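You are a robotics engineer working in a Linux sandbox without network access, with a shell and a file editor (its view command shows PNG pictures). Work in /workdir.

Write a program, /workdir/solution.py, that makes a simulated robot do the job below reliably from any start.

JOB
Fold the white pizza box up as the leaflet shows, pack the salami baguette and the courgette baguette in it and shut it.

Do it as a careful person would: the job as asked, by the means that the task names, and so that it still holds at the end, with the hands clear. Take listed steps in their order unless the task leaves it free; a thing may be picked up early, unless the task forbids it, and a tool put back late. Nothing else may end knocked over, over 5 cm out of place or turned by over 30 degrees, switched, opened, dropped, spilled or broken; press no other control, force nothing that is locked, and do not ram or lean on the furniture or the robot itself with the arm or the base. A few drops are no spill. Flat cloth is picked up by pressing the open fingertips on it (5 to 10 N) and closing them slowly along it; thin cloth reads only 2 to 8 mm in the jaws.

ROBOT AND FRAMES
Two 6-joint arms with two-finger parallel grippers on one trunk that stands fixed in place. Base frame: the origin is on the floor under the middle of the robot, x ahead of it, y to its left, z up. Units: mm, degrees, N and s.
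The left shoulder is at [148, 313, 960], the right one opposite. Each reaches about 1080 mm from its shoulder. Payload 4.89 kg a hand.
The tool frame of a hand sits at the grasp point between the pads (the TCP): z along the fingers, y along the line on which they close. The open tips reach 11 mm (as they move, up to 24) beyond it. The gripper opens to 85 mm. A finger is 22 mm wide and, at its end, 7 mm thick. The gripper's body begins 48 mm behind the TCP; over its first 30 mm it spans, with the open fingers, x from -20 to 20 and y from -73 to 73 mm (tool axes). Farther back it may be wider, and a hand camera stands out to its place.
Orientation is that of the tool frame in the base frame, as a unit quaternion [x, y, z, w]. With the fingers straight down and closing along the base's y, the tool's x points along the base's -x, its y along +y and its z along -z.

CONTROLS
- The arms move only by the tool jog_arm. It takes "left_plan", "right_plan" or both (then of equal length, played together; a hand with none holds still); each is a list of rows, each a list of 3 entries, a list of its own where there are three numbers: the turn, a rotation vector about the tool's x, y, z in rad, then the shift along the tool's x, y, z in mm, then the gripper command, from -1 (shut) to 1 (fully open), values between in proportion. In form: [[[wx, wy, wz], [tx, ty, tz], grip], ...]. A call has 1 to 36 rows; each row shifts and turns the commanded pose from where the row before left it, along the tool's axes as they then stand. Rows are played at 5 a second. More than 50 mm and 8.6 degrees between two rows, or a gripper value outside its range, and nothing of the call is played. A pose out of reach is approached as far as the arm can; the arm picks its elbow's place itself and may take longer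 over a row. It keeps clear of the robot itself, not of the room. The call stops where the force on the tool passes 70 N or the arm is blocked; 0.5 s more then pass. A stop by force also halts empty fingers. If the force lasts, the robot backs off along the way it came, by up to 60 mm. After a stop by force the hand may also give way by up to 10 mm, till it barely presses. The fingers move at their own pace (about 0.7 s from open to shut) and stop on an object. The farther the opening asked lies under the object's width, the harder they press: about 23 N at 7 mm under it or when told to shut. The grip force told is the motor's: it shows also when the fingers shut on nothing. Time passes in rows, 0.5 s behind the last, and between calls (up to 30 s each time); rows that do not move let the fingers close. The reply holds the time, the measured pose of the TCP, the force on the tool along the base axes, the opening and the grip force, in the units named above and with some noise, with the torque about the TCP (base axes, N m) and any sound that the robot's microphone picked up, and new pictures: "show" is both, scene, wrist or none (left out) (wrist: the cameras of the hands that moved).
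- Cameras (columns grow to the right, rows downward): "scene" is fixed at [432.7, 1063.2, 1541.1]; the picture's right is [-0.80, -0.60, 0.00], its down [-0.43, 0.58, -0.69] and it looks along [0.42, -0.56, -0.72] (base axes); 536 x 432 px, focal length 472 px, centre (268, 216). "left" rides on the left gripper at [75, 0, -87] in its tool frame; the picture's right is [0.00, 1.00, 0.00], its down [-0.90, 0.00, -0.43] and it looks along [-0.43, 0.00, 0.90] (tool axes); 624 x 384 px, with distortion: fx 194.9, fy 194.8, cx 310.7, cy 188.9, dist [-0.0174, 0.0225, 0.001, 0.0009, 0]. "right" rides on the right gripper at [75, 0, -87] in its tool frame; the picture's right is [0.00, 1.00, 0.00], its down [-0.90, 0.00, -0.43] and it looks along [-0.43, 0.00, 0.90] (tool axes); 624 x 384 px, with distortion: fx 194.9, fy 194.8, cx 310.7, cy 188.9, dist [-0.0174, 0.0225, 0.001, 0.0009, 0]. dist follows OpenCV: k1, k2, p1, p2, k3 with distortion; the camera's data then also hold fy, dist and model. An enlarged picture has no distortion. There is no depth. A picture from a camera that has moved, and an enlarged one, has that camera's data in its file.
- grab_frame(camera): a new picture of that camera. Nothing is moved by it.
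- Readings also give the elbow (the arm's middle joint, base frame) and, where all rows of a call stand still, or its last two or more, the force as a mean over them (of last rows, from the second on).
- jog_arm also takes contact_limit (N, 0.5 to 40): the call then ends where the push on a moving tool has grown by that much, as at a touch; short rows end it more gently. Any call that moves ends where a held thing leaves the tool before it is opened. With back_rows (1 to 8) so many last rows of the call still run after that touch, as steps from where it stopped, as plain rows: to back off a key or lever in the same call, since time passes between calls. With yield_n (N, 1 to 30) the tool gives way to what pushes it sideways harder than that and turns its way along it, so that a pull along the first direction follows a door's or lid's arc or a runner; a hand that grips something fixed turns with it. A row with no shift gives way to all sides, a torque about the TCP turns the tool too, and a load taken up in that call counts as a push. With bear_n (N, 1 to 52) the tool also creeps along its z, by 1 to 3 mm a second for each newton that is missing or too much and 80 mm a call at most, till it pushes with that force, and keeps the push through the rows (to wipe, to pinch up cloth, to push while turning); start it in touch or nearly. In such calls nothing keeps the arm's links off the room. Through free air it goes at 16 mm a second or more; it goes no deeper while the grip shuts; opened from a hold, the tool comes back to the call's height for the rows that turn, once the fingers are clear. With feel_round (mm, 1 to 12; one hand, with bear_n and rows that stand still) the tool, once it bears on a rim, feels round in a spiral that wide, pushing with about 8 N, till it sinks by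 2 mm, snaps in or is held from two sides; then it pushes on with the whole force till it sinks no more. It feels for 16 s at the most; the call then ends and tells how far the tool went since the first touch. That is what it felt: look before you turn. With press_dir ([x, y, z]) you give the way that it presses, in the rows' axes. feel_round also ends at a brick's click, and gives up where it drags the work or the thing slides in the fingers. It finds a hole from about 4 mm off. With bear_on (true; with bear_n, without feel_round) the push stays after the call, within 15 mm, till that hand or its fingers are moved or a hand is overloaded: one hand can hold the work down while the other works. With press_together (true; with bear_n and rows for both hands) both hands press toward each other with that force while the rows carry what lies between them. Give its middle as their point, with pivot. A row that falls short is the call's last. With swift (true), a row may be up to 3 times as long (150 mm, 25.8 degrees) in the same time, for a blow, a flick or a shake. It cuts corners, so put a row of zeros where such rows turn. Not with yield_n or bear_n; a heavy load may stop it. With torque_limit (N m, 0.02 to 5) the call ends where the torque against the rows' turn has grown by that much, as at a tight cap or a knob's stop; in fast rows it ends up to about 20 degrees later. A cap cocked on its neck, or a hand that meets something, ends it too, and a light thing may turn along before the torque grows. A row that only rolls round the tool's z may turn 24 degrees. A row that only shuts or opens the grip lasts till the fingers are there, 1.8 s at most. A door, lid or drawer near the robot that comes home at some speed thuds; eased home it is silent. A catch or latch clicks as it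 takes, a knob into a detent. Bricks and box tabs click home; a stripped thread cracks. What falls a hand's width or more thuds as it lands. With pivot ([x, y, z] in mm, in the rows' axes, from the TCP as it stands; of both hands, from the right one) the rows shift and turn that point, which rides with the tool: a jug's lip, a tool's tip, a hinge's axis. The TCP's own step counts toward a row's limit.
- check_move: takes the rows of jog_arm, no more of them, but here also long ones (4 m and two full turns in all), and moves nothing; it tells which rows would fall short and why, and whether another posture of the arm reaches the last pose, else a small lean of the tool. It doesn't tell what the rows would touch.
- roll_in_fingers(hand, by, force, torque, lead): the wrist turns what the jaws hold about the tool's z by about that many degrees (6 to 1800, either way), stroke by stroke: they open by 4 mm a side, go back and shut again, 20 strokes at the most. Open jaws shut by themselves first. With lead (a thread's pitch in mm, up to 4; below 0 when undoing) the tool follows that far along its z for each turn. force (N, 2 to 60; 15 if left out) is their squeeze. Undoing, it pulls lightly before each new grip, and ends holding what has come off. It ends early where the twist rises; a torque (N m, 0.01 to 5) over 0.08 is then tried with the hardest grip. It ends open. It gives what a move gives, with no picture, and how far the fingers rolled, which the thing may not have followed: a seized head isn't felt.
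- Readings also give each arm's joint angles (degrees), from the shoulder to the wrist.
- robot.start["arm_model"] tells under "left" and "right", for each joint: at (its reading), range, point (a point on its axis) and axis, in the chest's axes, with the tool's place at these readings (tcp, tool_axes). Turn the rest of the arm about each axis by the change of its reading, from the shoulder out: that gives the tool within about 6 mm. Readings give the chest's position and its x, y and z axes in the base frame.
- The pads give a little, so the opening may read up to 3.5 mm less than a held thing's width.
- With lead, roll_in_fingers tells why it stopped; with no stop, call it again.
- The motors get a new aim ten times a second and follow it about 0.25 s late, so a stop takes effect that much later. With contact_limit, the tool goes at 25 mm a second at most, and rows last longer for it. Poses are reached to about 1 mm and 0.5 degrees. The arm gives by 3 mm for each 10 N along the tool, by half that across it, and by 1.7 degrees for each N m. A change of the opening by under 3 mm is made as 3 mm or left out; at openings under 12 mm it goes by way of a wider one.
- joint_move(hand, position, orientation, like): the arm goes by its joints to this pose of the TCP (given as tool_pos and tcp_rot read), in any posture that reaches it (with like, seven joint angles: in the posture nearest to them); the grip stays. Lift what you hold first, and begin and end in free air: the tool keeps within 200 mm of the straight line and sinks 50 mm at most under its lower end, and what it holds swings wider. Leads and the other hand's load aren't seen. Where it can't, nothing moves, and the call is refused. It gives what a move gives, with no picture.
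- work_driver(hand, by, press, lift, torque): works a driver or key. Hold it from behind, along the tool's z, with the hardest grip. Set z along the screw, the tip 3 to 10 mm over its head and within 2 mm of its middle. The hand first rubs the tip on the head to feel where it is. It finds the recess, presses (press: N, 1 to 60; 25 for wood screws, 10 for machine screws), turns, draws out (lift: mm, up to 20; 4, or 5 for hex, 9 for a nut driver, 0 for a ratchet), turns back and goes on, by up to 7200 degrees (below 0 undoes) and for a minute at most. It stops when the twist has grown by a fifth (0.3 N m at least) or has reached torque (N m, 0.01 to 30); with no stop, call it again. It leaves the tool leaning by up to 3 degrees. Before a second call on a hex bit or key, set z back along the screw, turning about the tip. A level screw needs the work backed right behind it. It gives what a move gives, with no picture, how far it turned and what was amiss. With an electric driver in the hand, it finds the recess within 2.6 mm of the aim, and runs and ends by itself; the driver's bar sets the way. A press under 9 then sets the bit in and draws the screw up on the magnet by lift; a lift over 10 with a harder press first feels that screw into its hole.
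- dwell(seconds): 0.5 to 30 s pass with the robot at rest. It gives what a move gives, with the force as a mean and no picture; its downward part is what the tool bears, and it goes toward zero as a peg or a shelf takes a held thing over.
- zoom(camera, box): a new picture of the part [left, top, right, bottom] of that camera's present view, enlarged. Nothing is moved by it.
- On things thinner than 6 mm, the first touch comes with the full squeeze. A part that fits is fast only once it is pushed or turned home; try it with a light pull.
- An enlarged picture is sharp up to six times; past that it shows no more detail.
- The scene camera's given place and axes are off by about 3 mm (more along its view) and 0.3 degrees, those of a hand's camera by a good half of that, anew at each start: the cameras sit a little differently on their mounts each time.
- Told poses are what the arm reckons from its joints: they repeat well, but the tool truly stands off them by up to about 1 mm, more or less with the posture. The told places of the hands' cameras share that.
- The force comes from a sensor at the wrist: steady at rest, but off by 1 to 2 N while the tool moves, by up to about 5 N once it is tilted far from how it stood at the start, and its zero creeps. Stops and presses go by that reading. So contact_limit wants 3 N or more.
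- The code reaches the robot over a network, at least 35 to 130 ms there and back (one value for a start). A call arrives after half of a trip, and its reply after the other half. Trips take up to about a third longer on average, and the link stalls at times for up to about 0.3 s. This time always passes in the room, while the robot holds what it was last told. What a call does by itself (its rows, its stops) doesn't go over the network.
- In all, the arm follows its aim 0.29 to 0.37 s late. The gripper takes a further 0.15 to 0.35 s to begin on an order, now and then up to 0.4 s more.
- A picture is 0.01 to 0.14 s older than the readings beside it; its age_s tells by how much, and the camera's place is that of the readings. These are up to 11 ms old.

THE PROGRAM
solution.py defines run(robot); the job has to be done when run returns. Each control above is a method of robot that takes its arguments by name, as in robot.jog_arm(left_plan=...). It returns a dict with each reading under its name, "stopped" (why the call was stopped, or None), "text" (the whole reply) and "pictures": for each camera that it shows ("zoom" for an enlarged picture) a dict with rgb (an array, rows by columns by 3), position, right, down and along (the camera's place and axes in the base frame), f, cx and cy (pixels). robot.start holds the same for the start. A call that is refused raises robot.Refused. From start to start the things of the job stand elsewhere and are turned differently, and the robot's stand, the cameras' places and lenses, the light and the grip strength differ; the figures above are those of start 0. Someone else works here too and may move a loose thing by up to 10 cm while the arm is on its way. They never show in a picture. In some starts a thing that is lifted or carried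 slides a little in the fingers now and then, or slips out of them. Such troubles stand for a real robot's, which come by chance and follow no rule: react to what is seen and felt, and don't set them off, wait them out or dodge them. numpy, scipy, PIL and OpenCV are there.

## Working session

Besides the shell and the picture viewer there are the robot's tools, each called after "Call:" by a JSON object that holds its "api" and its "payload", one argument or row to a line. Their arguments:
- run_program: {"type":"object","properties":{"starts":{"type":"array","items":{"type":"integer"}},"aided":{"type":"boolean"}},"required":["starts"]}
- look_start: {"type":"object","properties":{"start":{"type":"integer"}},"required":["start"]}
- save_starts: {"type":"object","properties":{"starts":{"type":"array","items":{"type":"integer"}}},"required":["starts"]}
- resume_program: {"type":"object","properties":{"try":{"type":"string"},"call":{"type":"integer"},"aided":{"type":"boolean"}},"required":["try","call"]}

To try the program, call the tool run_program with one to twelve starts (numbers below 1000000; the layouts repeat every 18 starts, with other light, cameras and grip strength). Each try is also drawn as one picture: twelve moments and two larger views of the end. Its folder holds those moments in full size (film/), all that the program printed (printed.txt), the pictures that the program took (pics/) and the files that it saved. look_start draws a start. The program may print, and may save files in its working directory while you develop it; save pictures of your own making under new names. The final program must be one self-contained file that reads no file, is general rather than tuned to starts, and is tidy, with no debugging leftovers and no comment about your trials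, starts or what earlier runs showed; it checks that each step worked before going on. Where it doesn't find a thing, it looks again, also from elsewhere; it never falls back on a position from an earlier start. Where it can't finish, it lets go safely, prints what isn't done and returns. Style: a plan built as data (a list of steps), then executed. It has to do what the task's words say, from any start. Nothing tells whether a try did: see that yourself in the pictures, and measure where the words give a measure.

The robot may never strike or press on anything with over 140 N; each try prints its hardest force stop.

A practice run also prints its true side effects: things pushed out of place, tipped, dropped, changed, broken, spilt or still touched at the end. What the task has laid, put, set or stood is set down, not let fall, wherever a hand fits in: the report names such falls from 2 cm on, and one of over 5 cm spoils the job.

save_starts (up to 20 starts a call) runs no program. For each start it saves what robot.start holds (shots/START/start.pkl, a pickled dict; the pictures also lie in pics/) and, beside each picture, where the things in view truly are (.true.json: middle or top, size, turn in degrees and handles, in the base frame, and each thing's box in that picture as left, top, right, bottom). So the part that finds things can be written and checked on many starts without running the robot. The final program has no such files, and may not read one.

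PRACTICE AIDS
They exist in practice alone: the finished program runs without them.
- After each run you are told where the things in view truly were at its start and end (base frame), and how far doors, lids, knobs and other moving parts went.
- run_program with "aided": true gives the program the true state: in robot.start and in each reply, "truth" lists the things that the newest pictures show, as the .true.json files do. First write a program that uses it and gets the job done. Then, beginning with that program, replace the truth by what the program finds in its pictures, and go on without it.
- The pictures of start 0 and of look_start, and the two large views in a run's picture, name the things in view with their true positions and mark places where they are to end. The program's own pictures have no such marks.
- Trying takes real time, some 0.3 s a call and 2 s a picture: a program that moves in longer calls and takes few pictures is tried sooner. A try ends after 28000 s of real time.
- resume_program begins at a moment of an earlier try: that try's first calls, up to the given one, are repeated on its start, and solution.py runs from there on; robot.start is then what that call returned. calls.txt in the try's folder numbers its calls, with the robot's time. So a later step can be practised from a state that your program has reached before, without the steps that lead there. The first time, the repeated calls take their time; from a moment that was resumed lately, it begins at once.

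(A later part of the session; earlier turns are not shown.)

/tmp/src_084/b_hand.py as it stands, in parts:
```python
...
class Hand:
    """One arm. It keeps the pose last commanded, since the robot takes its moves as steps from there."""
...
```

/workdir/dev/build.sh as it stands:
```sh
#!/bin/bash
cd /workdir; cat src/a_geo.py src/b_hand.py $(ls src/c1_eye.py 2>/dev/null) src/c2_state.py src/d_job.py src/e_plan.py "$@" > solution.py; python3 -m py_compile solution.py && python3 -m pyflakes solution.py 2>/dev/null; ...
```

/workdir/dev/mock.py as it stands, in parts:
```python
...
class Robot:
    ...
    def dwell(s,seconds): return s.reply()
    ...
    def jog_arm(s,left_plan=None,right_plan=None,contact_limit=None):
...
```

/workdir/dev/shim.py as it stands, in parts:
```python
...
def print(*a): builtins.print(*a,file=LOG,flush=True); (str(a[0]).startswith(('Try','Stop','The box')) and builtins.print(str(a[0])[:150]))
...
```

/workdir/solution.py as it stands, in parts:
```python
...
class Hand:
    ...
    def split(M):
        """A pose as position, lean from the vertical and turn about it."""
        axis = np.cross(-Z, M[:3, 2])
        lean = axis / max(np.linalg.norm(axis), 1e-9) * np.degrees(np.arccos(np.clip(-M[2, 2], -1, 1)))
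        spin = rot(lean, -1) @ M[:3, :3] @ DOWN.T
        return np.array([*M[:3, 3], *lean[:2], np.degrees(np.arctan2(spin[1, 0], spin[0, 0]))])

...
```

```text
truly, parts that move: white pizza box left side turns from 90 (shut) to 0 (open) degrees: 0 at the start, 0 to 147.7 on the way, 89.6 at the end; white pizza box left front ear turns from 90 (shut) to 0 (open) degrees: -0 at the start, -27.8 to 151.7 on the way, 89.6 at the end; white pizza box left back ear turns from 90 (shut) to 0 (open) degrees: 0 at the start, -27.8 to 152.1 on the way, 90.5 at the end; white pizza box front wall turns from 90 (shut) to 0 (open) degrees: -0 at the start, -1.8 to 90.7 on the way, 89.4 at the end; white pizza box wall top turns from 90 (shut) to 0 (open) degrees: -0 at the start, -0 to 95 on the way, 93.2 at the end; white pizza box inner wall turns from 90 (shut) to 0 (open) degrees: 0 at the start, -0.2 to 127 on the way, 86 at the end; white pizza box back wall turns from 90 (shut) to 0 (open) degrees: -0 at the start, -1.3 to 90.5 on the way, 87.5 at the end; white pizza box left lid wing turns from 90 (shut) to 0 (open) degrees: 0 at the start, 0 to 162.9 on the way, 96.3 at the end
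The box is folded, packed and shut.

start 7209: the program ran to its end; ended at 1089 s after 452 calls; force stops 0; side effects: none; picture: runs/086_start7209/film.png
truly, at the start (base frame, mm): white pizza box middle [799.0, 465.0, 741.0], turned -9.0 degrees; salami baguette middle [809.0, 173.0, 763.0], turned 95.0 degrees; white pizza box inside top [799.0, 466.0, 743.0], turned -9.0 degrees; courgette baguette middle [717.0, 172.0, 763.0], turned 87.0 degrees; white pizza box left back ear middle [704.0, 602.0, 741.0], turned to 0.0 degrees (shut 90.0, open 0.0); white pizza box left side middle [685.0, 483.0, 741.0], turned to 0.0 degrees (shut 90.0, open 0.0); white pizza box left lid wing middle [733.0, 718.0, 741.0], turned to 0.0 degrees (shut 90.0, open 0.0); white pizza box left front ear middle [666.0, 362.0, 741.0], turned to -0.0 degrees (shut 90.0, open 0.0); white pizza box back wall middle [818.0, 584.0, 741.0], turned to -0.0 degrees (shut 90.0, open 0.0); white pizza box lid middle [837.0, 698.0, 741.0], turned to 0.0 degrees (shut 90.0, open 0.0)
truly, at the end (base frame, mm): white pizza box middle [706.0, 457.0, 741.0], turned 14.0 degrees; salami baguette middle [744.0, 463.0, 754.0], turned 104.0 degrees; white pizza box inside top [705.0, 459.0, 743.0], turned 14.0 degrees; courgette baguette middle [669.0, 445.0, 754.0], turned 105.0 degrees; white pizza box lid middle [704.0, 464.0, 787.0], turned to 94.3 degrees (shut 90.0, open 0.0); white pizza box wall top middle [729.0, 367.0, 789.0], turned to 93.1 degrees (shut 90.0, open 0.0); white pizza box right lid wing middle [787.0, 483.0, 768.0], turned to 95.7 degrees (shut 90.0, open 0.0); white pizza box right side middle [795.0, 480.0, 766.0], turned to 89.7 degrees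 (shut 90.0, open 0.0); white pizza box right back ear middle [745.0, 564.0, 766.0], turned to 89.4 degrees (shut 90.0, open 0.0); white pizza box inner wall middle [728.0, 370.0, 766.0], turned to 86.1 degrees (shut 90.0, open 0.0); white pizza box lid flap middle [727.0, 375.0, 764.0], turned to 85.4 degrees (shut 90.0, open 0.0); white pizza box front wall middle [730.0, 364.0, 766.0], turned to 89.4 degrees (shut 90.0, open 0.0); white pizza box back wall middle [682.0, 552.0, 766.0], turned to 87.5 degrees (shut 90.0, open 0.0); white pizza box left lid wing middle [623.0, 440.0, 768.0], turned to 96.6 degrees (shut 90.0, open 0.0); white pizza box left side middle [617.0, 435.0, 766.0], turned to 89.8 degrees (shut 90.0, open 0.0); white pizza box left front ear middle [669.0, 351.0, 766.0], turned to 89.6 degrees (shut 90.0, open 0.0)
truly, parts that move: white pizza box left back ear turns from 90 (shut) to 0 (open) degrees: 0 at the start, -27.8 to 152 on the way, 90.4 at the end; white pizza box left side turns from 90 (shut) to 0 (open) degrees: 0 at the start, 0 to 147.7 on the way, 89.8 at the end; white pizza box left lid wing turns from 90 (shut) to 0 (open) degrees: 0 at the start, 0 to 163.1 on the way, 96.6 at the end; white pizza box left front ear turns from 90 (shut) to 0 (open) degrees: -0 at the start, -27.8 to 151.8 on the way, 89.6 at the end; white pizza box back wall turns from 90 (shut) to 0 (open) degrees: -0 at the start, -1.5 to 90.5 on the way, 87.5 at the end; white pizza box lid turns from 90 (shut) to 0 (open) degrees: 0 at the start, -2.9 to 94.3 on the way, 94.3 at the end; white pizza box right back ear turns from 90 (shut) to 0 (open) degrees: 0 at the start, -27.8 to 152.3 on the way, 89.4 at the end; white pizza box right side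 turns from 90 (shut) to 0 (open) degrees: 0 at the start, 0 to 147.7 on the way, 89.7 at the end
The box is folded, packed and shut.

start 7210: the program ran to its end; ended at 1079 s after 454 calls; force stops 0; side effects: none; picture: runs/086_start7210/film.png
truly, at the start (base frame, mm): white pizza box middle [744.0, 472.0, 741.0], turned -7.0 degrees; salami baguette middle [698.0, 122.0, 763.0], turned -84.0 degrees; white pizza box inside top [744.0, 474.0, 743.0], turned -7.0 degrees; courgette baguette middle [790.0, 124.0, 763.0], turned -92.0 degrees; serving board middle [743.0, 123.0, 746.0], turned -89.0 degrees; red plug middle [756.0, -58.0, 747.0], turned -81.0 degrees; white pizza box left side middle [629.0, 487.0, 741.0], turned to 0.0 degrees (shut 90.0, open 0.0); white pizza box left front ear middle [614.0, 365.0, 741.0], turned to -0.0 degrees (shut 90.0, open 0.0); white pizza box left back ear middle [644.0, 606.0, 741.0], turned to 0.0 degrees (shut 90.0, open 0.0); yellow plug middle [758.0, -198.0, 747.0], turned -81.0 degrees; white pizza box inner wall middle [722.0, 298.0, 741.0], turned to 0.0 degrees (shut 90.0, open 0.0)
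truly, at the end (base frame, mm): white pizza box middle [710.0, 456.0, 741.0], turned 13.0 degrees; salami baguette middle [749.0, 464.0, 754.0], turned -77.0 degrees; white pizza box inside top [709.0, 458.0, 743.0], turned 13.0 degrees; courgette baguette middle [672.0, 448.0, 754.0], turned -78.0 degrees; white pizza box lid middle [708.0, 463.0, 786.0], turned to 94.5 degrees (shut 90.0, open 0.0); white pizza box wall top middle [731.0, 365.0, 789.0], turned to 93.2 degrees (shut 90.0, open 0.0); white pizza box right lid wing middle [791.0, 480.0, 767.0], turned to 96.6 degrees (shut 90.0, open 0.0); white pizza box right side middle [799.0, 477.0, 766.0], turned to 89.6 degrees (shut 90.0, open 0.0); white pizza box right front ear middle [792.0, 380.0, 766.0], turned to 89.6 degrees (shut 90.0, open 0.0); white pizza box right back ear middle [751.0, 562.0, 766.0], turned to 89.4 degrees (shut 90.0, open 0.0); white pizza box inner wall middle [730.0, 369.0, 766.0], turned to 86.0 degrees (shut 90.0, open 0.0); white pizza box lid flap middle [729.0, 373.0, 763.0], turned to 85.2 degrees (shut 90.0, open 0.0); white pizza box front wall middle [732.0, 362.0, 766.0], turned to 89.4 degrees (shut 90.0, open 0.0); white pizza box back wall middle [687.0, 551.0, 766.0], turned to 87.5 degrees (shut 90.0, open 0.0); white pizza box left lid wing middle [626.0, 441.0, 767.0], turned to 96.7 degrees (shut 90.0, open 0.0); white pizza box left side middle [621.0, 435.0, 766.0], turned to 90.0 degrees (shut 90.0, open 0.0)
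truly, parts that move: white pizza box left side turns from 90 (shut) to 0 (open) degrees: 0 at the start, 0 to 147.6 on the way, 90 at the end; white pizza box left front ear turns from 90 (shut) to 0 (open) degrees: -0 at the start, -27.8 to 150.9 on the way, 89.6 at the end; white pizza box left back ear turns from 90 (shut) to 0 (open) degrees: 0 at the start, -27.8 to 152.5 on the way, 90.6 at the end; white pizza box inner wall turns from 90 (shut) to 0 (open) degrees: 0 at the start, -0.6 to 127.8 on the way, 86 at the end; white pizza box back wall turns from 90 (shut) to 0 (open) degrees: -0 at the start, -1.6 to 90.5 on the way, 87.5 at the end; white pizza box right back ear turns from 90 (shut) to 0 (open) degrees: 0 at the start, -29.2 to 152.4 on the way, 89.4 at the end; white pizza box right side turns from 90 (shut) to 0 (open) degrees: 0 at the start, 0 to 148.2 on the way, 89.6 at the end; white pizza box lid turns from 90 (shut) to 0 (open) degrees: 0 at the start, -2.9 to 94.5 on the way, 94.5 at the end
The box is folded, packed and shut.

start 7211: the program ran to its end; ended at 1074 s after 448 calls; force stops 0; side effects: none; picture: runs/086_start7211/film.png
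truly, at the start (base frame, mm): white pizza box middle [732.0, 605.0, 741.0], turned -10.0 degrees; salami baguette middle [817.0, 234.0, 763.0], turned 158.0 degrees; white pizza box inside top [732.0, 606.0, 743.0], turned -10.0 degrees; courgette baguette middle [776.0, 152.0, 763.0], turned 150.0 degrees; white pizza box left front ear middle [598.0, 503.0, 741.0], turned to -0.0 degrees (shut 90.0, open 0.0); white pizza box left side middle [618.0, 624.0, 741.0], turned to 0.0 degrees (shut 90.0, open 0.0); red plug middle [756.0, -8.0, 747.0], turned -81.0 degrees; white pizza box front wall middle [712.0, 486.0, 741.0], turned to -0.0 degrees (shut 90.0, open 0.0); white pizza box wall top middle [707.0, 459.0, 741.0], turned to -0.0 degrees (shut 90.0, open 0.0); white pizza box inner wall middle [703.0, 432.0, 741.0], turned to 0.0 degrees (shut 90.0, open 0.0); white pizza box left back ear middle [638.0, 743.0, 741.0], turned to 0.0 degrees (shut 90.0, open 0.0); yellow plug middle [758.0, -148.0, 747.0], turned -81.0 degrees; serving board middle [797.0, 194.0, 746.0], turned 153.0 degrees
truly, at the end (base frame, mm): white pizza box middle [708.0, 456.0, 741.0], turned 14.0 degrees; white pizza box inside top [707.0, 458.0, 743.0], turned 14.0 degrees; courgette baguette middle [670.0, 444.0, 754.0], turned 104.0 degrees; white pizza box lid middle [706.0, 463.0, 786.0], turned to 94.5 degrees (shut 90.0, open 0.0); white pizza box wall top middle [731.0, 366.0, 789.0], turned to 92.8 degrees (shut 90.0, open 0.0); white pizza box right lid wing middle [789.0, 482.0, 767.0], turned to 96.5 degrees (shut 90.0, open 0.0); white pizza box right side middle [796.0, 479.0, 766.0], turned to 89.7 degrees (shut 90.0, open 0.0); white pizza box right front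 ear middle [791.0, 381.0, 766.0], turned to 89.6 degrees (shut 90.0, open 0.0); white pizza box right back ear middle [747.0, 563.0, 766.0], turned to 89.4 degrees (shut 90.0, open 0.0); white pizza box inner wall middle [730.0, 369.0, 766.0], turned to 86.3 degrees (shut 90.0, open 0.0); white pizza box lid flap middle [729.0, 374.0, 763.0], turned to 85.2 degrees (shut 90.0, open 0.0); white pizza box front wall middle [732.0, 363.0, 766.0], turned to 89.4 degrees (shut 90.0, open 0.0); white pizza box back wall middle [683.0, 551.0, 766.0], turned to 87.5 degrees (shut 90.0, open 0.0); white pizza box left lid wing middle [624.0, 440.0, 767.0], turned to 96.5 degrees (shut 90.0, open 0.0); white pizza box left side middle [619.0, 434.0, 766.0], turned to 89.9 degrees (shut 90.0, open 0.0); white pizza box left front ear middle [670.0, 350.0, 766.0], turned to 89.6 degrees (shut 90.0, open 0.0)
truly, parts that move: white pizza box left front ear turns from 90 (shut) to 0 (open) degrees: -0 at the start, -27.8 to 151.2 on the way, 89.6 at the end; white pizza box left side turns from 90 (shut) to 0 (open) degrees: 0 at the start, 0 to 147.5 on the way, 89.9 at the end; white pizza box front wall turns from 90 (shut) to 0 (open) degrees: -0 at the start, -1.7 to 90.5 on the way, 89.4 at the end; white pizza box wall top turns from 90 (shut) to 0 (open) degrees: -0 at the start, -0 to 94.5 on the way, 92.8 at the end; white pizza box inner wall turns from 90 (shut) to 0 (open) degrees: 0 at the start, -0.3 to 126.1 on the way, 86.3 at the end; white pizza box left back ear turns from 90 (shut) to 0 (open) degrees: 0 at the start, -27.8 to 151.8 on the way, 90.3 at the end; white pizza box right side turns from 90 (shut) to 0 (open) degrees: 0 at the start, 0 to 147.4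 on the way, 89.7 at the end; white pizza box right front ear turns from 90 (shut) to 0 (open) degrees: -0 at the start, -27.7 to 151.5 on the way, 89.6 at the end
The box is folded, packed and shut.

start 7212: the program ran to its end; ended at 1066 s after 451 calls; force stops 0; side effects: none; picture: runs/086_start7212/film.png
truly, at the start (base frame, mm): white pizza box middle [743.0, 522.0, 741.0], turned 10.0 degrees; salami baguette middle [876.0, 98.0, 763.0], turned 36.0 degrees; white pizza box inside top [743.0, 524.0, 743.0], turned 10.0 degrees; courgette baguette middle [828.0, 177.0, 763.0], turned 28.0 degrees; red plug middle [756.0, -58.0, 747.0], turned -81.0 degrees; yellow plug middle [758.0, -198.0, 747.0], turned -81.0 degrees; serving board middle [853.0, 137.0, 746.0], turned 31.0 degrees; white pizza box left front ear middle [651.0, 382.0, 741.0], turned to -0.0 degrees (shut 90.0, open 0.0); white pizza box left side middle [630.0, 503.0, 741.0], turned to 0.0 degrees (shut 90.0, open 0.0); white pizza box left back ear middle [609.0, 621.0, 741.0], turned to 0.0 degrees (shut 90.0, open 0.0); white pizza box front wall middle [764.0, 403.0, 741.0], turned to -0.0 degrees (shut 90.0, open 0.0); white pizza box wall top middle [769.0, 376.0, 741.0], turned to -0.0 degrees (shut 90.0, open 0.0); white pizza box inner wall middle [773.0, 350.0, 741.0], turned to 0.0 degrees (shut 90.0, open 0.0)
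truly, at the end (base frame, mm): white pizza box middle [705.0, 455.0, 741.0], turned 14.0 degrees; salami baguette middle [745.0, 465.0, 754.0], turned 105.0 degrees; white pizza box inside top [705.0, 457.0, 743.0], turned 14.0 degrees; courgette baguette middle [667.0, 443.0, 754.0], turned 104.0 degrees; white pizza box lid middle [704.0, 462.0, 786.0], turned to 94.5 degrees (shut 90.0, open 0.0); white pizza box wall top middle [728.0, 364.0, 789.0], turned to 92.9 degrees (shut 90.0, open 0.0); white pizza box right lid wing middle [787.0, 480.0, 767.0], turned to 96.5 degrees (shut 90.0, open 0.0); white pizza box right side middle [794.0, 477.0, 766.0], turned to 89.6 degrees (shut 90.0, open 0.0); white pizza box right front ear middle [789.0, 379.0, 766.0], turned to 89.6 degrees (shut 90.0, open 0.0); white pizza box inner wall middle [727.0, 368.0, 766.0], turned to 86.3 degrees (shut 90.0, open 0.0); white pizza box lid flap middle [726.0, 372.0, 763.0], turned to 85.2 degrees (shut 90.0, open 0.0); white pizza box front wall middle [729.0, 361.0, 766.0], turned to 89.4 degrees (shut 90.0, open 0.0); white pizza box back wall middle [682.0, 550.0, 766.0], turned to 87.5 degrees (shut 90.0, open 0.0); white pizza box left lid wing middle [622.0, 439.0, 767.0], turned to 97.1 degrees (shut 90.0, open 0.0); white pizza box left side middle [617.0, 433.0, 766.0], turned to 89.8 degrees (shut 90.0, open 0.0); white pizza box left front ear middle [668.0, 349.0, 766.0], turned to 89.6 degrees (shut 90.0, open 0.0)
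truly, parts that move: white pizza box left front ear turns from 90 (shut) to 0 (open) degrees: -0 at the start, -26.2 to 151.5 on the way, 89.6 at the end; white pizza box left side turns from 90 (shut) to 0 (open) degrees: 0 at the start, 0 to 147 on the way, 89.8 at the end; white pizza box left back ear turns from 90 (shut) to 0 (open) degrees: 0 at the start, -26.7 to 152.4 on the way, 90.6 at the end; white pizza box front wall turns from 90 (shut) to 0 (open) degrees: -0 at the start, -1.2 to 90.5 on the way, 89.4 at the end; white pizza box wall top turns from 90 (shut) to 0 (open) degrees: -0 at the start, -0.1 to 94.6 on the way, 92.9 at the end; white pizza box inner wall turns from 90 (shut) to 0 (open) degrees: 0 at the start, -0.2 to 128.1 on the way, 86.3 at the end; white pizza box right side turns from 90 (shut) to 0 (open) degrees: 0 at the start, 0 to 147.4 on the way, 89.6 at the end; white pizza box back wall turns from 90 (shut) to 0 (open) degrees: -0 at the start, -1.1 to 90.5 on the way, 87.5 at the end
The box is folded, packed and shut.

start 7214: the program ran to its end; ended at 1080 s after 456 calls; force stops 0; side effects: none; picture: runs/086_start7214/film.png
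truly, at the start (base frame, mm): white pizza box middle [796.0, 481.0, 741.0], turned 2.0 degrees; salami baguette middle [848.0, 166.0, 763.0], turned 134.0 degrees; white pizza box inside top [796.0, 483.0, 743.0], turned 2.0 degrees; courgette baguette middle [777.0, 108.0, 763.0], turned 126.0 degrees; white pizza box left side middle [680.0, 477.0, 741.0], turned to 0.0 degrees (shut 90.0, open 0.0); white pizza box left back ear middle [676.0, 597.0, 741.0], turned to 0.0 degrees (shut 90.0, open 0.0); white pizza box left front ear middle [685.0, 355.0, 741.0], turned to -0.0 degrees (shut 90.0, open 0.0); red plug middle [756.0, -58.0, 747.0], turned -81.0 degrees; yellow plug middle [758.0, -198.0, 747.0], turned -81.0 degrees; white pizza box left lid wing middle [681.0, 717.0, 741.0], turned to 0.0 degrees (shut 90.0, open 0.0); white pizza box back wall middle [791.0, 602.0, 741.0], turned to -0.0 degrees (shut 90.0, open 0.0); white pizza box front wall middle [800.0, 361.0, 741.0], turned to -0.0 degrees (shut 90.0, open 0.0); white pizza box wall top middle [801.0, 333.0, 741.0], turned to -0.0 degrees (shut 90.0, open 0.0); white pizza box inner wall middle [802.0, 307.0, 741.0], turned to 0.0 degrees (shut 90.0, open 0.0); white pizza box lid middle [787.0, 718.0, 741.0], turned to 0.0 degrees (shut 90.0, open 0.0); serving board middle [813.0, 138.0, 746.0], turned 129.0 degrees
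truly, at the end (base frame, mm): white pizza box middle [710.0, 456.0, 741.0], turned 15.0 degrees; white pizza box inside top [709.0, 458.0, 743.0], turned 15.0 degrees; courgette baguette middle [672.0, 443.0, 754.0], turned 105.0 degrees; white pizza box lid middle [708.0, 463.0, 786.0], turned to 94.5 degrees (shut 90.0, open 0.0); white pizza box wall top middle [734.0, 366.0, 789.0], turned to 93.2 degrees (shut 90.0, open 0.0); white pizza box right lid wing middle [791.0, 482.0, 767.0], turned to 96.2 degrees (shut 90.0, open 0.0); white pizza box right side middle [798.0, 480.0, 766.0], turned to 89.6 degrees (shut 90.0, open 0.0); white pizza box right back ear middle [749.0, 563.0, 766.0], turned to 89.4 degrees (shut 90.0, open 0.0); white pizza box right front ear middle [794.0, 382.0, 766.0], turned to 89.6 degrees (shut 90.0, open 0.0); white pizza box inner wall middle [733.0, 370.0, 766.0], turned to 85.9 degrees (shut 90.0, open 0.0); white pizza box lid flap middle [731.0, 374.0, 763.0], turned to 85.2 degrees (shut 90.0, open 0.0); white pizza box back wall middle [685.0, 551.0, 766.0], turned to 87.5 degrees (shut 90.0, open 0.0); white pizza box front wall middle [734.0, 363.0, 766.0], turned to 89.4 degrees (shut 90.0, open 0.0); white pizza box left lid wing middle [626.0, 439.0, 767.0], turned to 95.7 degrees (shut 90.0, open 0.0); white pizza box left side middle [621.0, 433.0, 766.0], turned to 90.0 degrees (shut 90.0, open 0.0); white pizza box left front ear middle [673.0, 350.0, 766.0], turned to 89.6 degrees (shut 90.0, open 0.0)
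truly, parts that move: white pizza box left side turns from 90 (shut) to 0 (open) degrees: 0 at the start, 0 to 147.1 on the way, 90 at the end; white pizza box left back ear turns from 90 (shut) to 0 (open) degrees: 0 at the start, -27.1 to 152.3 on the way, 90.6 at the end; white pizza box left front ear turns from 90 (shut) to 0 (open) degrees: -0 at the start, -26.6 to 151.9 on the way, 89.6 at the end; white pizza box left lid wing turns from 90 (shut) to 0 (open) degrees: 0 at the start, 0 to 161.8 on the way, 95.7 at the end; white pizza box back wall turns from 90 (shut) to 0 (open) degrees: -0 at the start, -0.9 to 90.5 on the way, 87.5 at the end; white pizza box front wall turns from 90 (shut) to 0 (open) degrees: -0 at the start, -1.8 to 90.5 on the way, 89.4 at the end; white pizza box wall top turns from 90 (shut) to 0 (open) degrees: -0 at the start, -0 to 94.9 on the way, 93.2 at the end; white pizza box inner wall turns from 90 (shut) to 0 (open) degrees: 0 at the start, -0.1 to 124.5 on the way, 85.9 at the end
The box is folded, packed and shut.

start 7215: the program ran to its end; ended at 1128 s after 472 calls; force stops 0; side effects: none; picture: runs/086_start7215/film.png
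truly, at the start (base frame, mm): white pizza box middle [757.0, 511.0, 741.0], turned -10.0 degrees; salami baguette middle [891.0, 214.0, 763.0], turned 115.0 degrees; white pizza box inside top [757.0, 513.0, 743.0], turned -10.0 degrees; courgette baguette middle [804.0, 182.0, 763.0], turned 107.0 degrees; white pizza box left front ear middle [622.0, 411.0, 741.0], turned to -0.0 degrees (shut 90.0, open 0.0); white pizza box left side middle [643.0, 531.0, 741.0], turned to 0.0 degrees (shut 90.0, open 0.0); red plug middle [756.0, -58.0, 747.0], turned -81.0 degrees; white pizza box left back ear middle [664.0, 650.0, 741.0], turned to 0.0 degrees (shut 90.0, open 0.0); yellow plug middle [758.0, -198.0, 747.0], turned -81.0 degrees; white pizza box front wall middle [736.0, 392.0, 741.0], turned to -0.0 degrees (shut 90.0, open 0.0); white pizza box wall top middle [731.0, 365.0, 741.0], turned to -0.0 degrees (shut 90.0, open 0.0)
truly, at the end (base frame, mm): white pizza box middle [708.0, 456.0, 741.0], turned 15.0 degrees; salami baguette middle [747.0, 463.0, 754.0], turned 105.0 degrees; white pizza box inside top [707.0, 457.0, 743.0], turned 15.0 degrees; white pizza box lid middle [706.0, 463.0, 786.0], turned to 94.4 degrees (shut 90.0, open 0.0); white pizza box wall top middle [731.0, 365.0, 789.0], turned to 92.8 degrees (shut 90.0, open 0.0); white pizza box right lid wing middle [789.0, 481.0, 768.0], turned to 96.3 degrees (shut 90.0, open 0.0); white pizza box right side middle [796.0, 479.0, 766.0], turned to 89.6 degrees (shut 90.0, open 0.0); white pizza box right back ear middle [747.0, 562.0, 766.0], turned to 89.4 degrees (shut 90.0, open 0.0); white pizza box right front ear middle [791.0, 381.0, 766.0], turned to 89.6 degrees (shut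 90.0, open 0.0); white pizza box inner wall middle [730.0, 369.0, 766.0], turned to 86.4 degrees (shut 90.0, open 0.0); white pizza box lid flap middle [729.0, 373.0, 764.0], turned to 85.3 degrees (shut 90.0, open 0.0); white pizza box back wall middle [683.0, 550.0, 766.0], turned to 87.5 degrees (shut 90.0, open 0.0); white pizza box front wall middle [732.0, 362.0, 766.0], turned to 89.4 degrees (shut 90.0, open 0.0); white pizza box left lid wing middle [624.0, 439.0, 768.0], turned to 96.8 degrees (shut 90.0, open 0.0); white pizza box left side middle [619.0, 433.0, 766.0], turned to 90.0 degrees (shut 90.0, open 0.0); white pizza box left front ear middle [671.0, 350.0, 766.0], turned to 89.6 degrees (shut 90.0, open 0.0)
truly, parts that move: white pizza box left front ear turns from 90 (shut) to 0 (open) degrees: -0 at the start, -26.7 to 152.2 on the way, 89.6 at the end; white pizza box left side turns from 90 (shut) to 0 (open) degrees: 0 at the start, 0 to 147.2 on the way, 90 at the end; white pizza box left back ear turns from 90 (shut) to 0 (open) degrees: 0 at the start, -27.2 to 151.5 on the way, 90.1 at the end; white pizza box front wall turns from 90 (shut) to 0 (open) degrees: -0 at the start, -0.6 to 90.5 on the way, 89.4 at the end; white pizza box wall top turns from 90 (shut) to 0 (open) degrees: -0 at the start, -0.1 to 94.5 on the way, 92.8 at the end; white pizza box back wall turns from 90 (shut) to 0 (open) degrees: -0 at the start, -1.1 to 90.5 on the way, 87.5 at the end; white pizza box right side turns from 90 (shut) to 0 (open) degrees: 0 at the start, 0 to 147 on the way, 89.6 at the end; white pizza box right back ear turns from 90 (shut) to 0 (open) degrees: 0 at the start, -26.7 to 151.9 on the way, 89.4 at the end
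The box is folded, packed and shut.
```

```bash
cd /workdir && cp solution.py /tmp/solution_086.py && cp -r src /tmp/src_086; ls runs/086_start7205/pics | grep png | tail -20 | tr '\n' ' '; python3 - <<'E'
import glob,cv2,numpy as np
ims=[]
for d in sorted(glob.glob('/workdir/runs/086_start*')):
    p=sorted(glob.glob(d+'/pics/*zoom*.png'))
    for q in p[-2:]:
        im=cv2.imread(q); h,w=im.shape[:2]
        im=cv2.resize(im,(330,int(330*h/w)),interpolation=cv2.INTER_AREA)
        cv2.putText(im,d[-4:],(4,16),0,.6,(255,0,0),2); ims.append(im)
cv2.imwrite('/tmp/ends086.png',np.vstack([np.hstack(ims[i:i+4]) for i in range(0,24,4)]))
p=sorted(glob.glob('/workdir/runs/086_start7205/pics/*zoom*.png'))[-16:-4]
ims=[]
for q in p:
    im=cv2.resize(cv2.imread(q),(400,290),interpolation=cv2.INTER_AREA); cv2.putText(im,q.split('/')[-1],(4,16),0,.6,(255,0,0),2); ims.append(im)
cv2.imwrite('/tmp/slip7205.png',np.vstack([np.hstack(ims[i:i+4]) for i in range(0,12,4)]))
E
sed -n '372,440p' runs/086_start7205/calls.txt | cut -c1-150
```

```text
377_zoom.png 388_zoom.png 405_zoom.png 420_zoom.png 436_zoom.png 440_zoom.png 444_zoom.png 470_zoom.png 478_zoom.png 481_zoom.png 485_zoom.png 505_zoom.png 508_zoom.png 516_zoom.png 519_zoom.png 523_zoom.png 544_zoom.png 547_zoom.png 555_zoom.png 576_zoom.png 372 892.2 s dwell
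373 894.0 s jog_arm
374 898.3 s jog_arm
375 901.6 s jog_arm
376 903.1 s jog_arm
377 905.1 s jog_arm
378 907.2 s jog_arm
379 908.3 s dwell
380 911.0 s jog_arm
381 913.1 s jog_arm
382 914.2 s dwell
383 915.7 s jog_arm
384 919.9 s jog_arm
385 920.9 s dwell
386 921.0 s zoom
387 926.3 s jog_arm
388 927.4 s dwell
389 927.5 s zoom
390 929.6 s jog_arm
391 930.9 s jog_arm
392 932.0 s dwell
393 932.0 s zoom
394 940.8 s jog_arm
395 942.3 s jog_arm
396 944.5 s jog_arm
397 945.5 s dwell
398 947.4 s jog_arm
399 948.5 s dwell
400 949.6 s dwell
401 950.6 s dwell
402 951.7 s dwell
403 953.2 s jog_arm
404 954.3 s dwell
405 956.0 s jog_arm
406 957.1 s dwell
407 958.1 s dwell
408 959.2 s dwell
409 960.3 s dwell
410 961.8 s jog_arm
411 962.9 s dwell
412 964.8 s jog_arm
413 965.9 s dwell
414 966.9 s dwell
415 968.0 s dwell
416 969.1 s dwell
417 970.8 s jog_arm
418 971.9 s dwell
419 971.9 s zoom
420 976.2 s jog_arm
421 978.1 s jog_arm
422 979.2 s dwell
423 982.7 s jog_arm
424 986.2 s jog_arm
425 987.4 s dwell
426 987.4 s zoom
427 992.8 s jog_arm
428 993.9 s dwell
429 993.9 s zoom
430 996.1 s jog_arm
431 997.4 s jog_arm
432 998.5 s dwell
433 998.6 s zoom
434 1007.3 s jog_arm
435 1008.8 s jog_arm
436 1010.8 s jog_arm
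437 1011.8 s dwell
438 1013.3 s jog_arm
439 1014.4 s dwell
440 1015.5 s dwell
```

View /tmp/ends086.png

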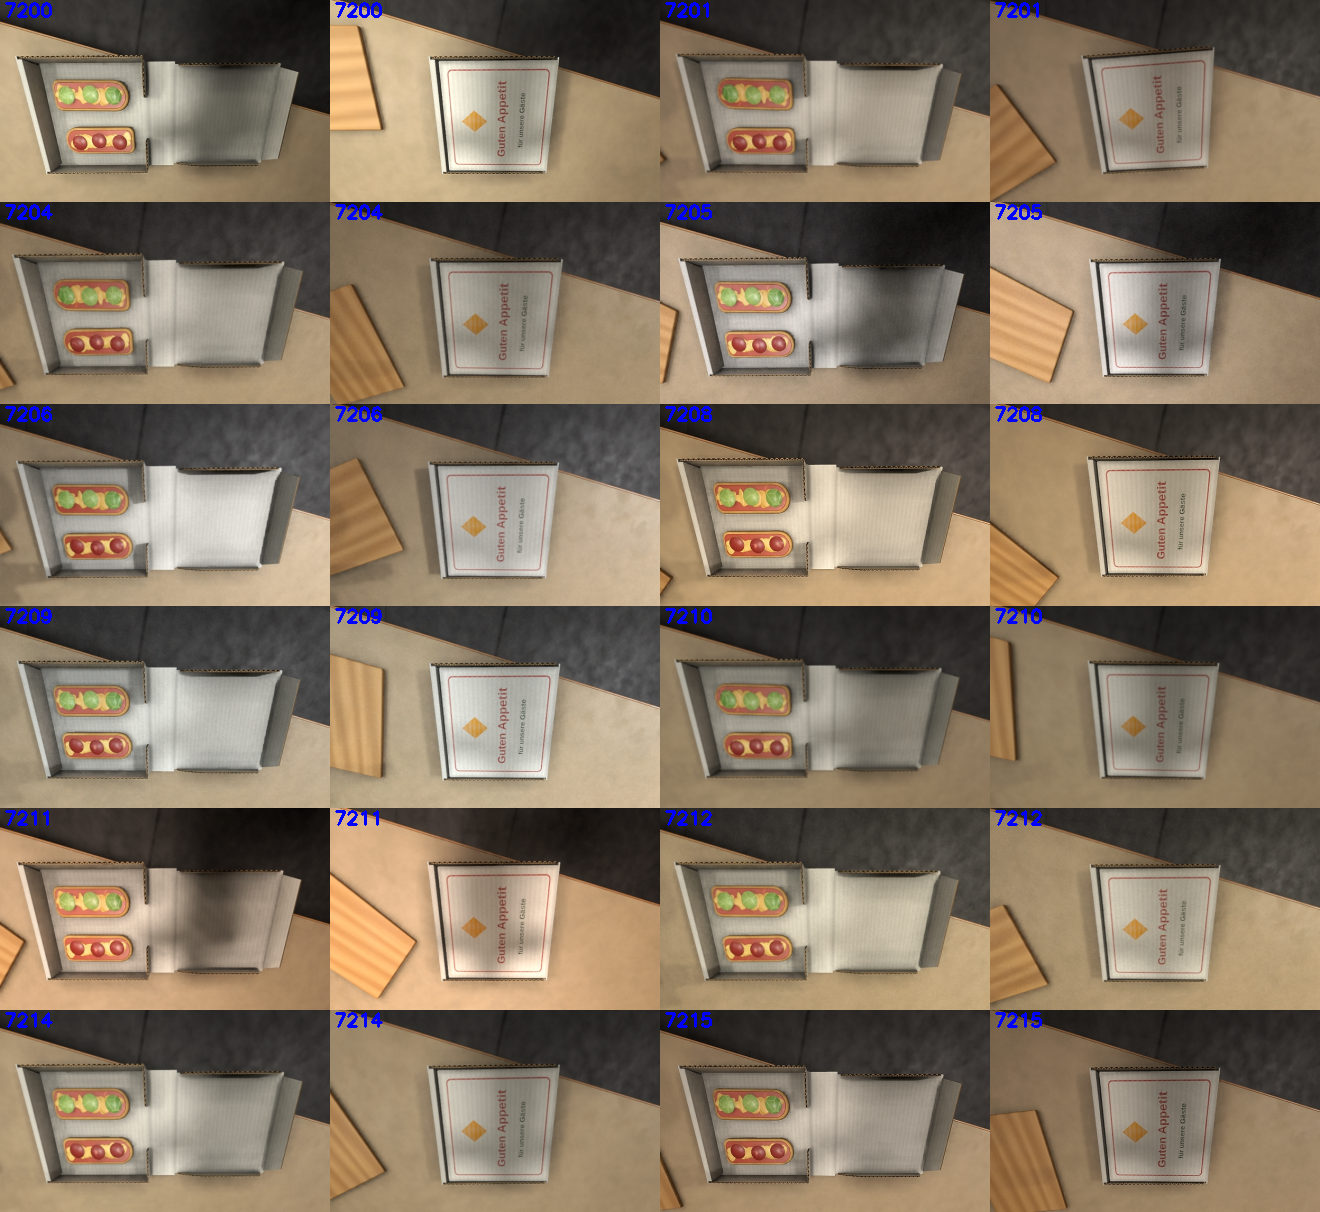

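View /tmp/slip7205.png

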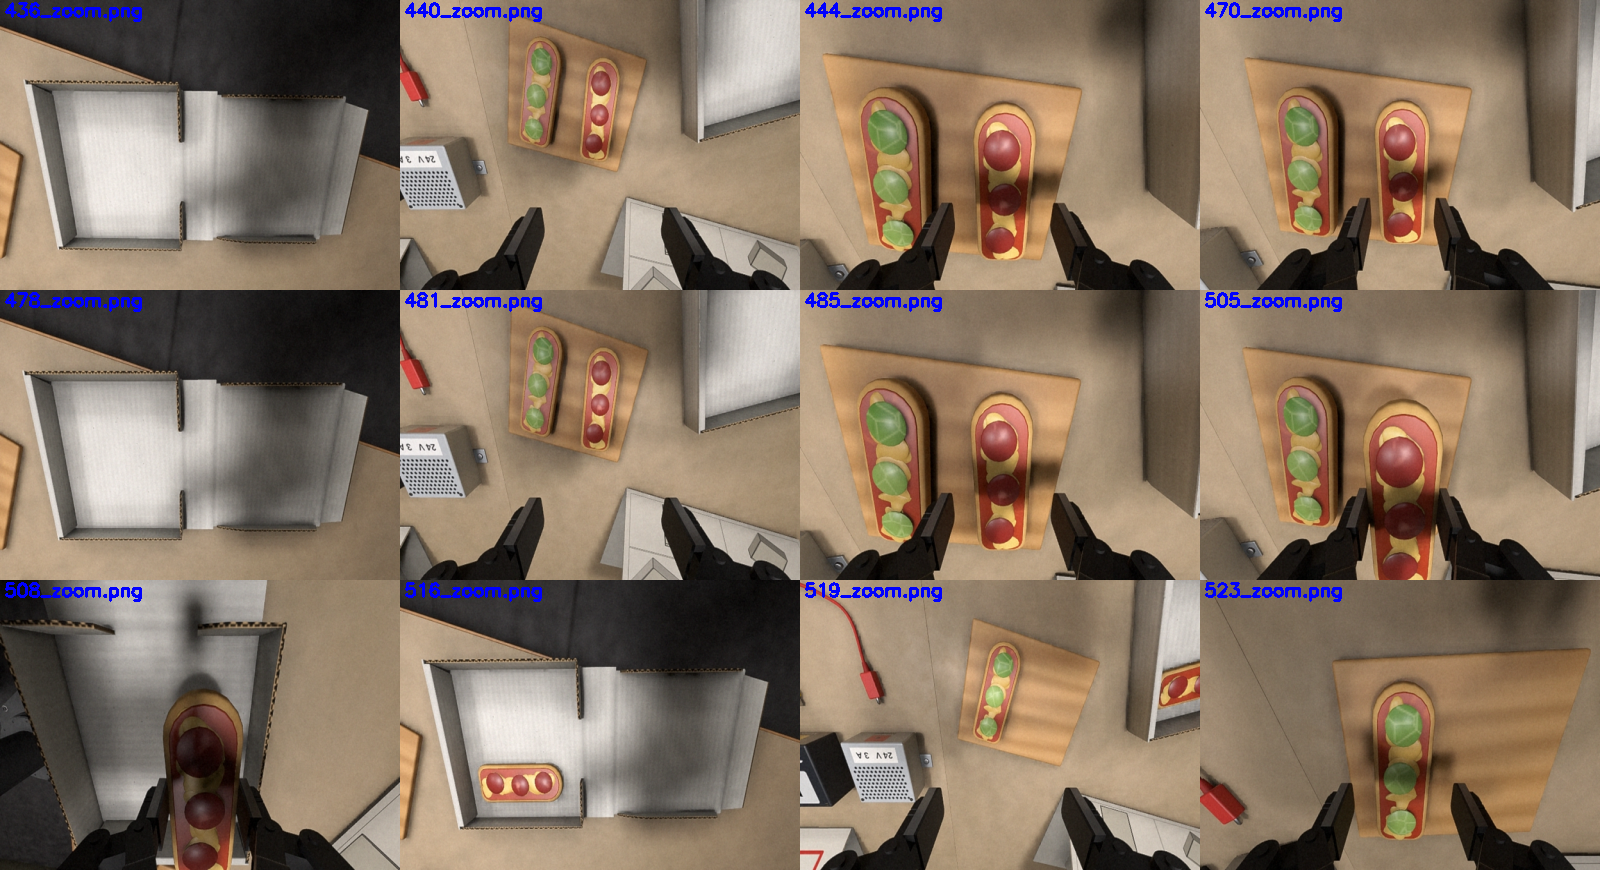

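```bash
cd /workdir && cat > /tmp/r2.py <<'E'

def run(robot):
    h=Hand(robot,'left')
    print('grip',h.width,[robot.dwell(seconds=0.5)['left_gripper_force'] for _ in range(3)])
    h.opening=48.5
    for i in range(8):
        r=robot.jog_arm(left_plan=[[[0,0,0],[0,0,-4],48.5/42.5-1]]*2,show='wrist')
        t=[t for t in r['truth'] if 'salami' in t['name']]
        print(r['left_tool_pos'][2],r['left_grip_width'],r['left_gripper_force'],t and t[0]['centre'],r['stopped'],r.get('heard'))
E
dev/build.sh /tmp/r2.py
```

```text
(no output)
```

Call:
{"api": "resume_program", "payload": {
  "try": "086_start7205",
  "call": 413,
  "aided": true
}}

```text
start 7205: the program ran to its end; ended at 978 s after 11 calls; force stops 0; side effects: none; picture: runs/087_start7205/film.png
truly, at the start (base frame, mm): white pizza box middle [738.0, 521.0, 741.0], turned -17.0 degrees; salami baguette middle [792.0, 232.0, 763.0], turned 171.0 degrees; white pizza box inside top [738.0, 523.0, 743.0], turned -17.0 degrees; courgette baguette middle [770.0, 142.0, 763.0], turned 163.0 degrees; white pizza box left front ear middle [592.0, 438.0, 741.0], turned to -0.0 degrees (shut 90.0, open 0.0); white pizza box left side middle [627.0, 555.0, 741.0], turned to 0.0 degrees (shut 90.0, open 0.0); red plug middle [756.0, -58.0, 747.0], turned -81.0 degrees; serving board middle [781.0, 188.0, 746.0], turned 166.0 degrees; white pizza box front wall middle [703.0, 406.0, 741.0], turned to -0.0 degrees (shut 90.0, open 0.0); white pizza box wall top middle [695.0, 380.0, 741.0], turned to -0.0 degrees (shut 90.0, open 0.0); white pizza box inner wall middle [687.0, 354.0, 741.0], turned to 0.0 degrees (shut 90.0, open 0.0); white pizza box left back ear middle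 [662.0, 670.0, 741.0], turned to 0.0 degrees (shut 90.0, open 0.0); yellow plug middle [758.0, -198.0, 747.0], turned -81.0 degrees
truly, at the end (base frame, mm): white pizza box middle [710.0, 454.0, 741.0], turned 14.0 degrees; salami baguette middle [791.0, 231.0, 763.0], turned 172.0 degrees; white pizza box inside top [710.0, 456.0, 743.0], turned 14.0 degrees; courgette baguette middle [770.0, 142.0, 763.0], turned 163.0 degrees; serving board middle [781.0, 188.0, 746.0], turned 166.0 degrees; white pizza box wall top middle [733.0, 363.0, 789.0], turned to 92.5 degrees (shut 90.0, open 0.0); white pizza box front wall middle [733.0, 360.0, 766.0], turned to 89.4 degrees (shut 90.0, open 0.0); white pizza box inner wall middle [732.0, 367.0, 766.0], turned to 86.6 degrees (shut 90.0, open 0.0); white pizza box right side middle [799.0, 476.0, 766.0], turned to 89.7 degrees (shut 90.0, open 0.0); white pizza box left side middle [622.0, 432.0, 766.0], turned to 90.1 degrees (shut 90.0, open 0.0); red plug middle [756.0, -58.0, 747.0], turned -81.0 degrees; white pizza box right back ear middle [751.0, 560.0, 766.0], turned to 90.1 degrees (shut 90.0, open 0.0); white pizza box left back ear middle [626.0, 529.0, 765.0], turned to 89.8 degrees (shut 90.0, open 0.0); leaflet middle [1082.0, 462.0, 873.0], turned -106.0 degrees; white pizza box back wall middle [682.0, 571.0, 742.0], turned to 0.9 degrees (shut 90.0, open 0.0); yellow plug middle [758.0, -198.0, 747.0], turned -81.0 degrees
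truly, parts that move: white pizza box left front ear turns from 90 (shut) to 0 (open) degrees: -0 at the start, -27 to 151.6 on the way, 89.6 at the end; white pizza box left side turns from 90 (shut) to 0 (open) degrees: 0 at the start, 0 to 147.2 on the way, 90.1 at the end; white pizza box front wall turns from 90 (shut) to 0 (open) degrees: -0 at the start, -1.6 to 90.5 on the way, 89.4 at the end; white pizza box wall top turns from 90 (shut) to 0 (open) degrees: -0 at the start, -0.3 to 94.2 on the way, 92.5 at the end; white pizza box inner wall turns from 90 (shut) to 0 (open) degrees: 0 at the start, -0.5 to 130 on the way, 86.6 at the end; white pizza box left back ear turns from 90 (shut) to 0 (open) degrees: 0 at the start, -27.5 to 151.4 on the way, 89.8 at the end; white pizza box back wall turns from 90 (shut) to 0 (open) degrees: -0 at the start, -1 to 86.5 on the way, 0.9 at the end; white pizza box right side turns from 90 (shut) to 0 (open) degrees: 0 at the start, 0 to 147 on the way, 89.7 at the end
grip 49.6 [1.4, 1.6, 2.2]
784.7 49.6 2.1 [792.0, 231.0, 770.0] None None
792.9 49.6 1.8 [792.0, 231.0, 779.0] None None
801.0 49.6 1.3 [792.0, 231.0, 787.0] None None
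808.4 49.6 2.1 [792.0, 231.0, 794.0] None None
816.9 48.8 0.1 [791.0, 231.0, 763.0] None None
825.1 48.8 0.1 [791.0, 231.0, 763.0] None None
832.8 48.8 0.1 [791.0, 231.0, 763.0] None None
840.3 48.8 0.1 [791.0, 231.0, 763.0] None None
```

```bash
cd /workdir && dev/build.sh && cmp solution.py /tmp/solution_086.py && echo restored
```

```text
restored
```

```bash
cd /workdir && cmp solution.py /tmp/solution_086.py && echo same as run 086; md5sum solution.py; ls runs | tail -3
```

```text
same as run 086
fdbd2681b84c4a1fcb4bf67b21341418  solution.py
086_start7214
086_start7215
087_start7205
```

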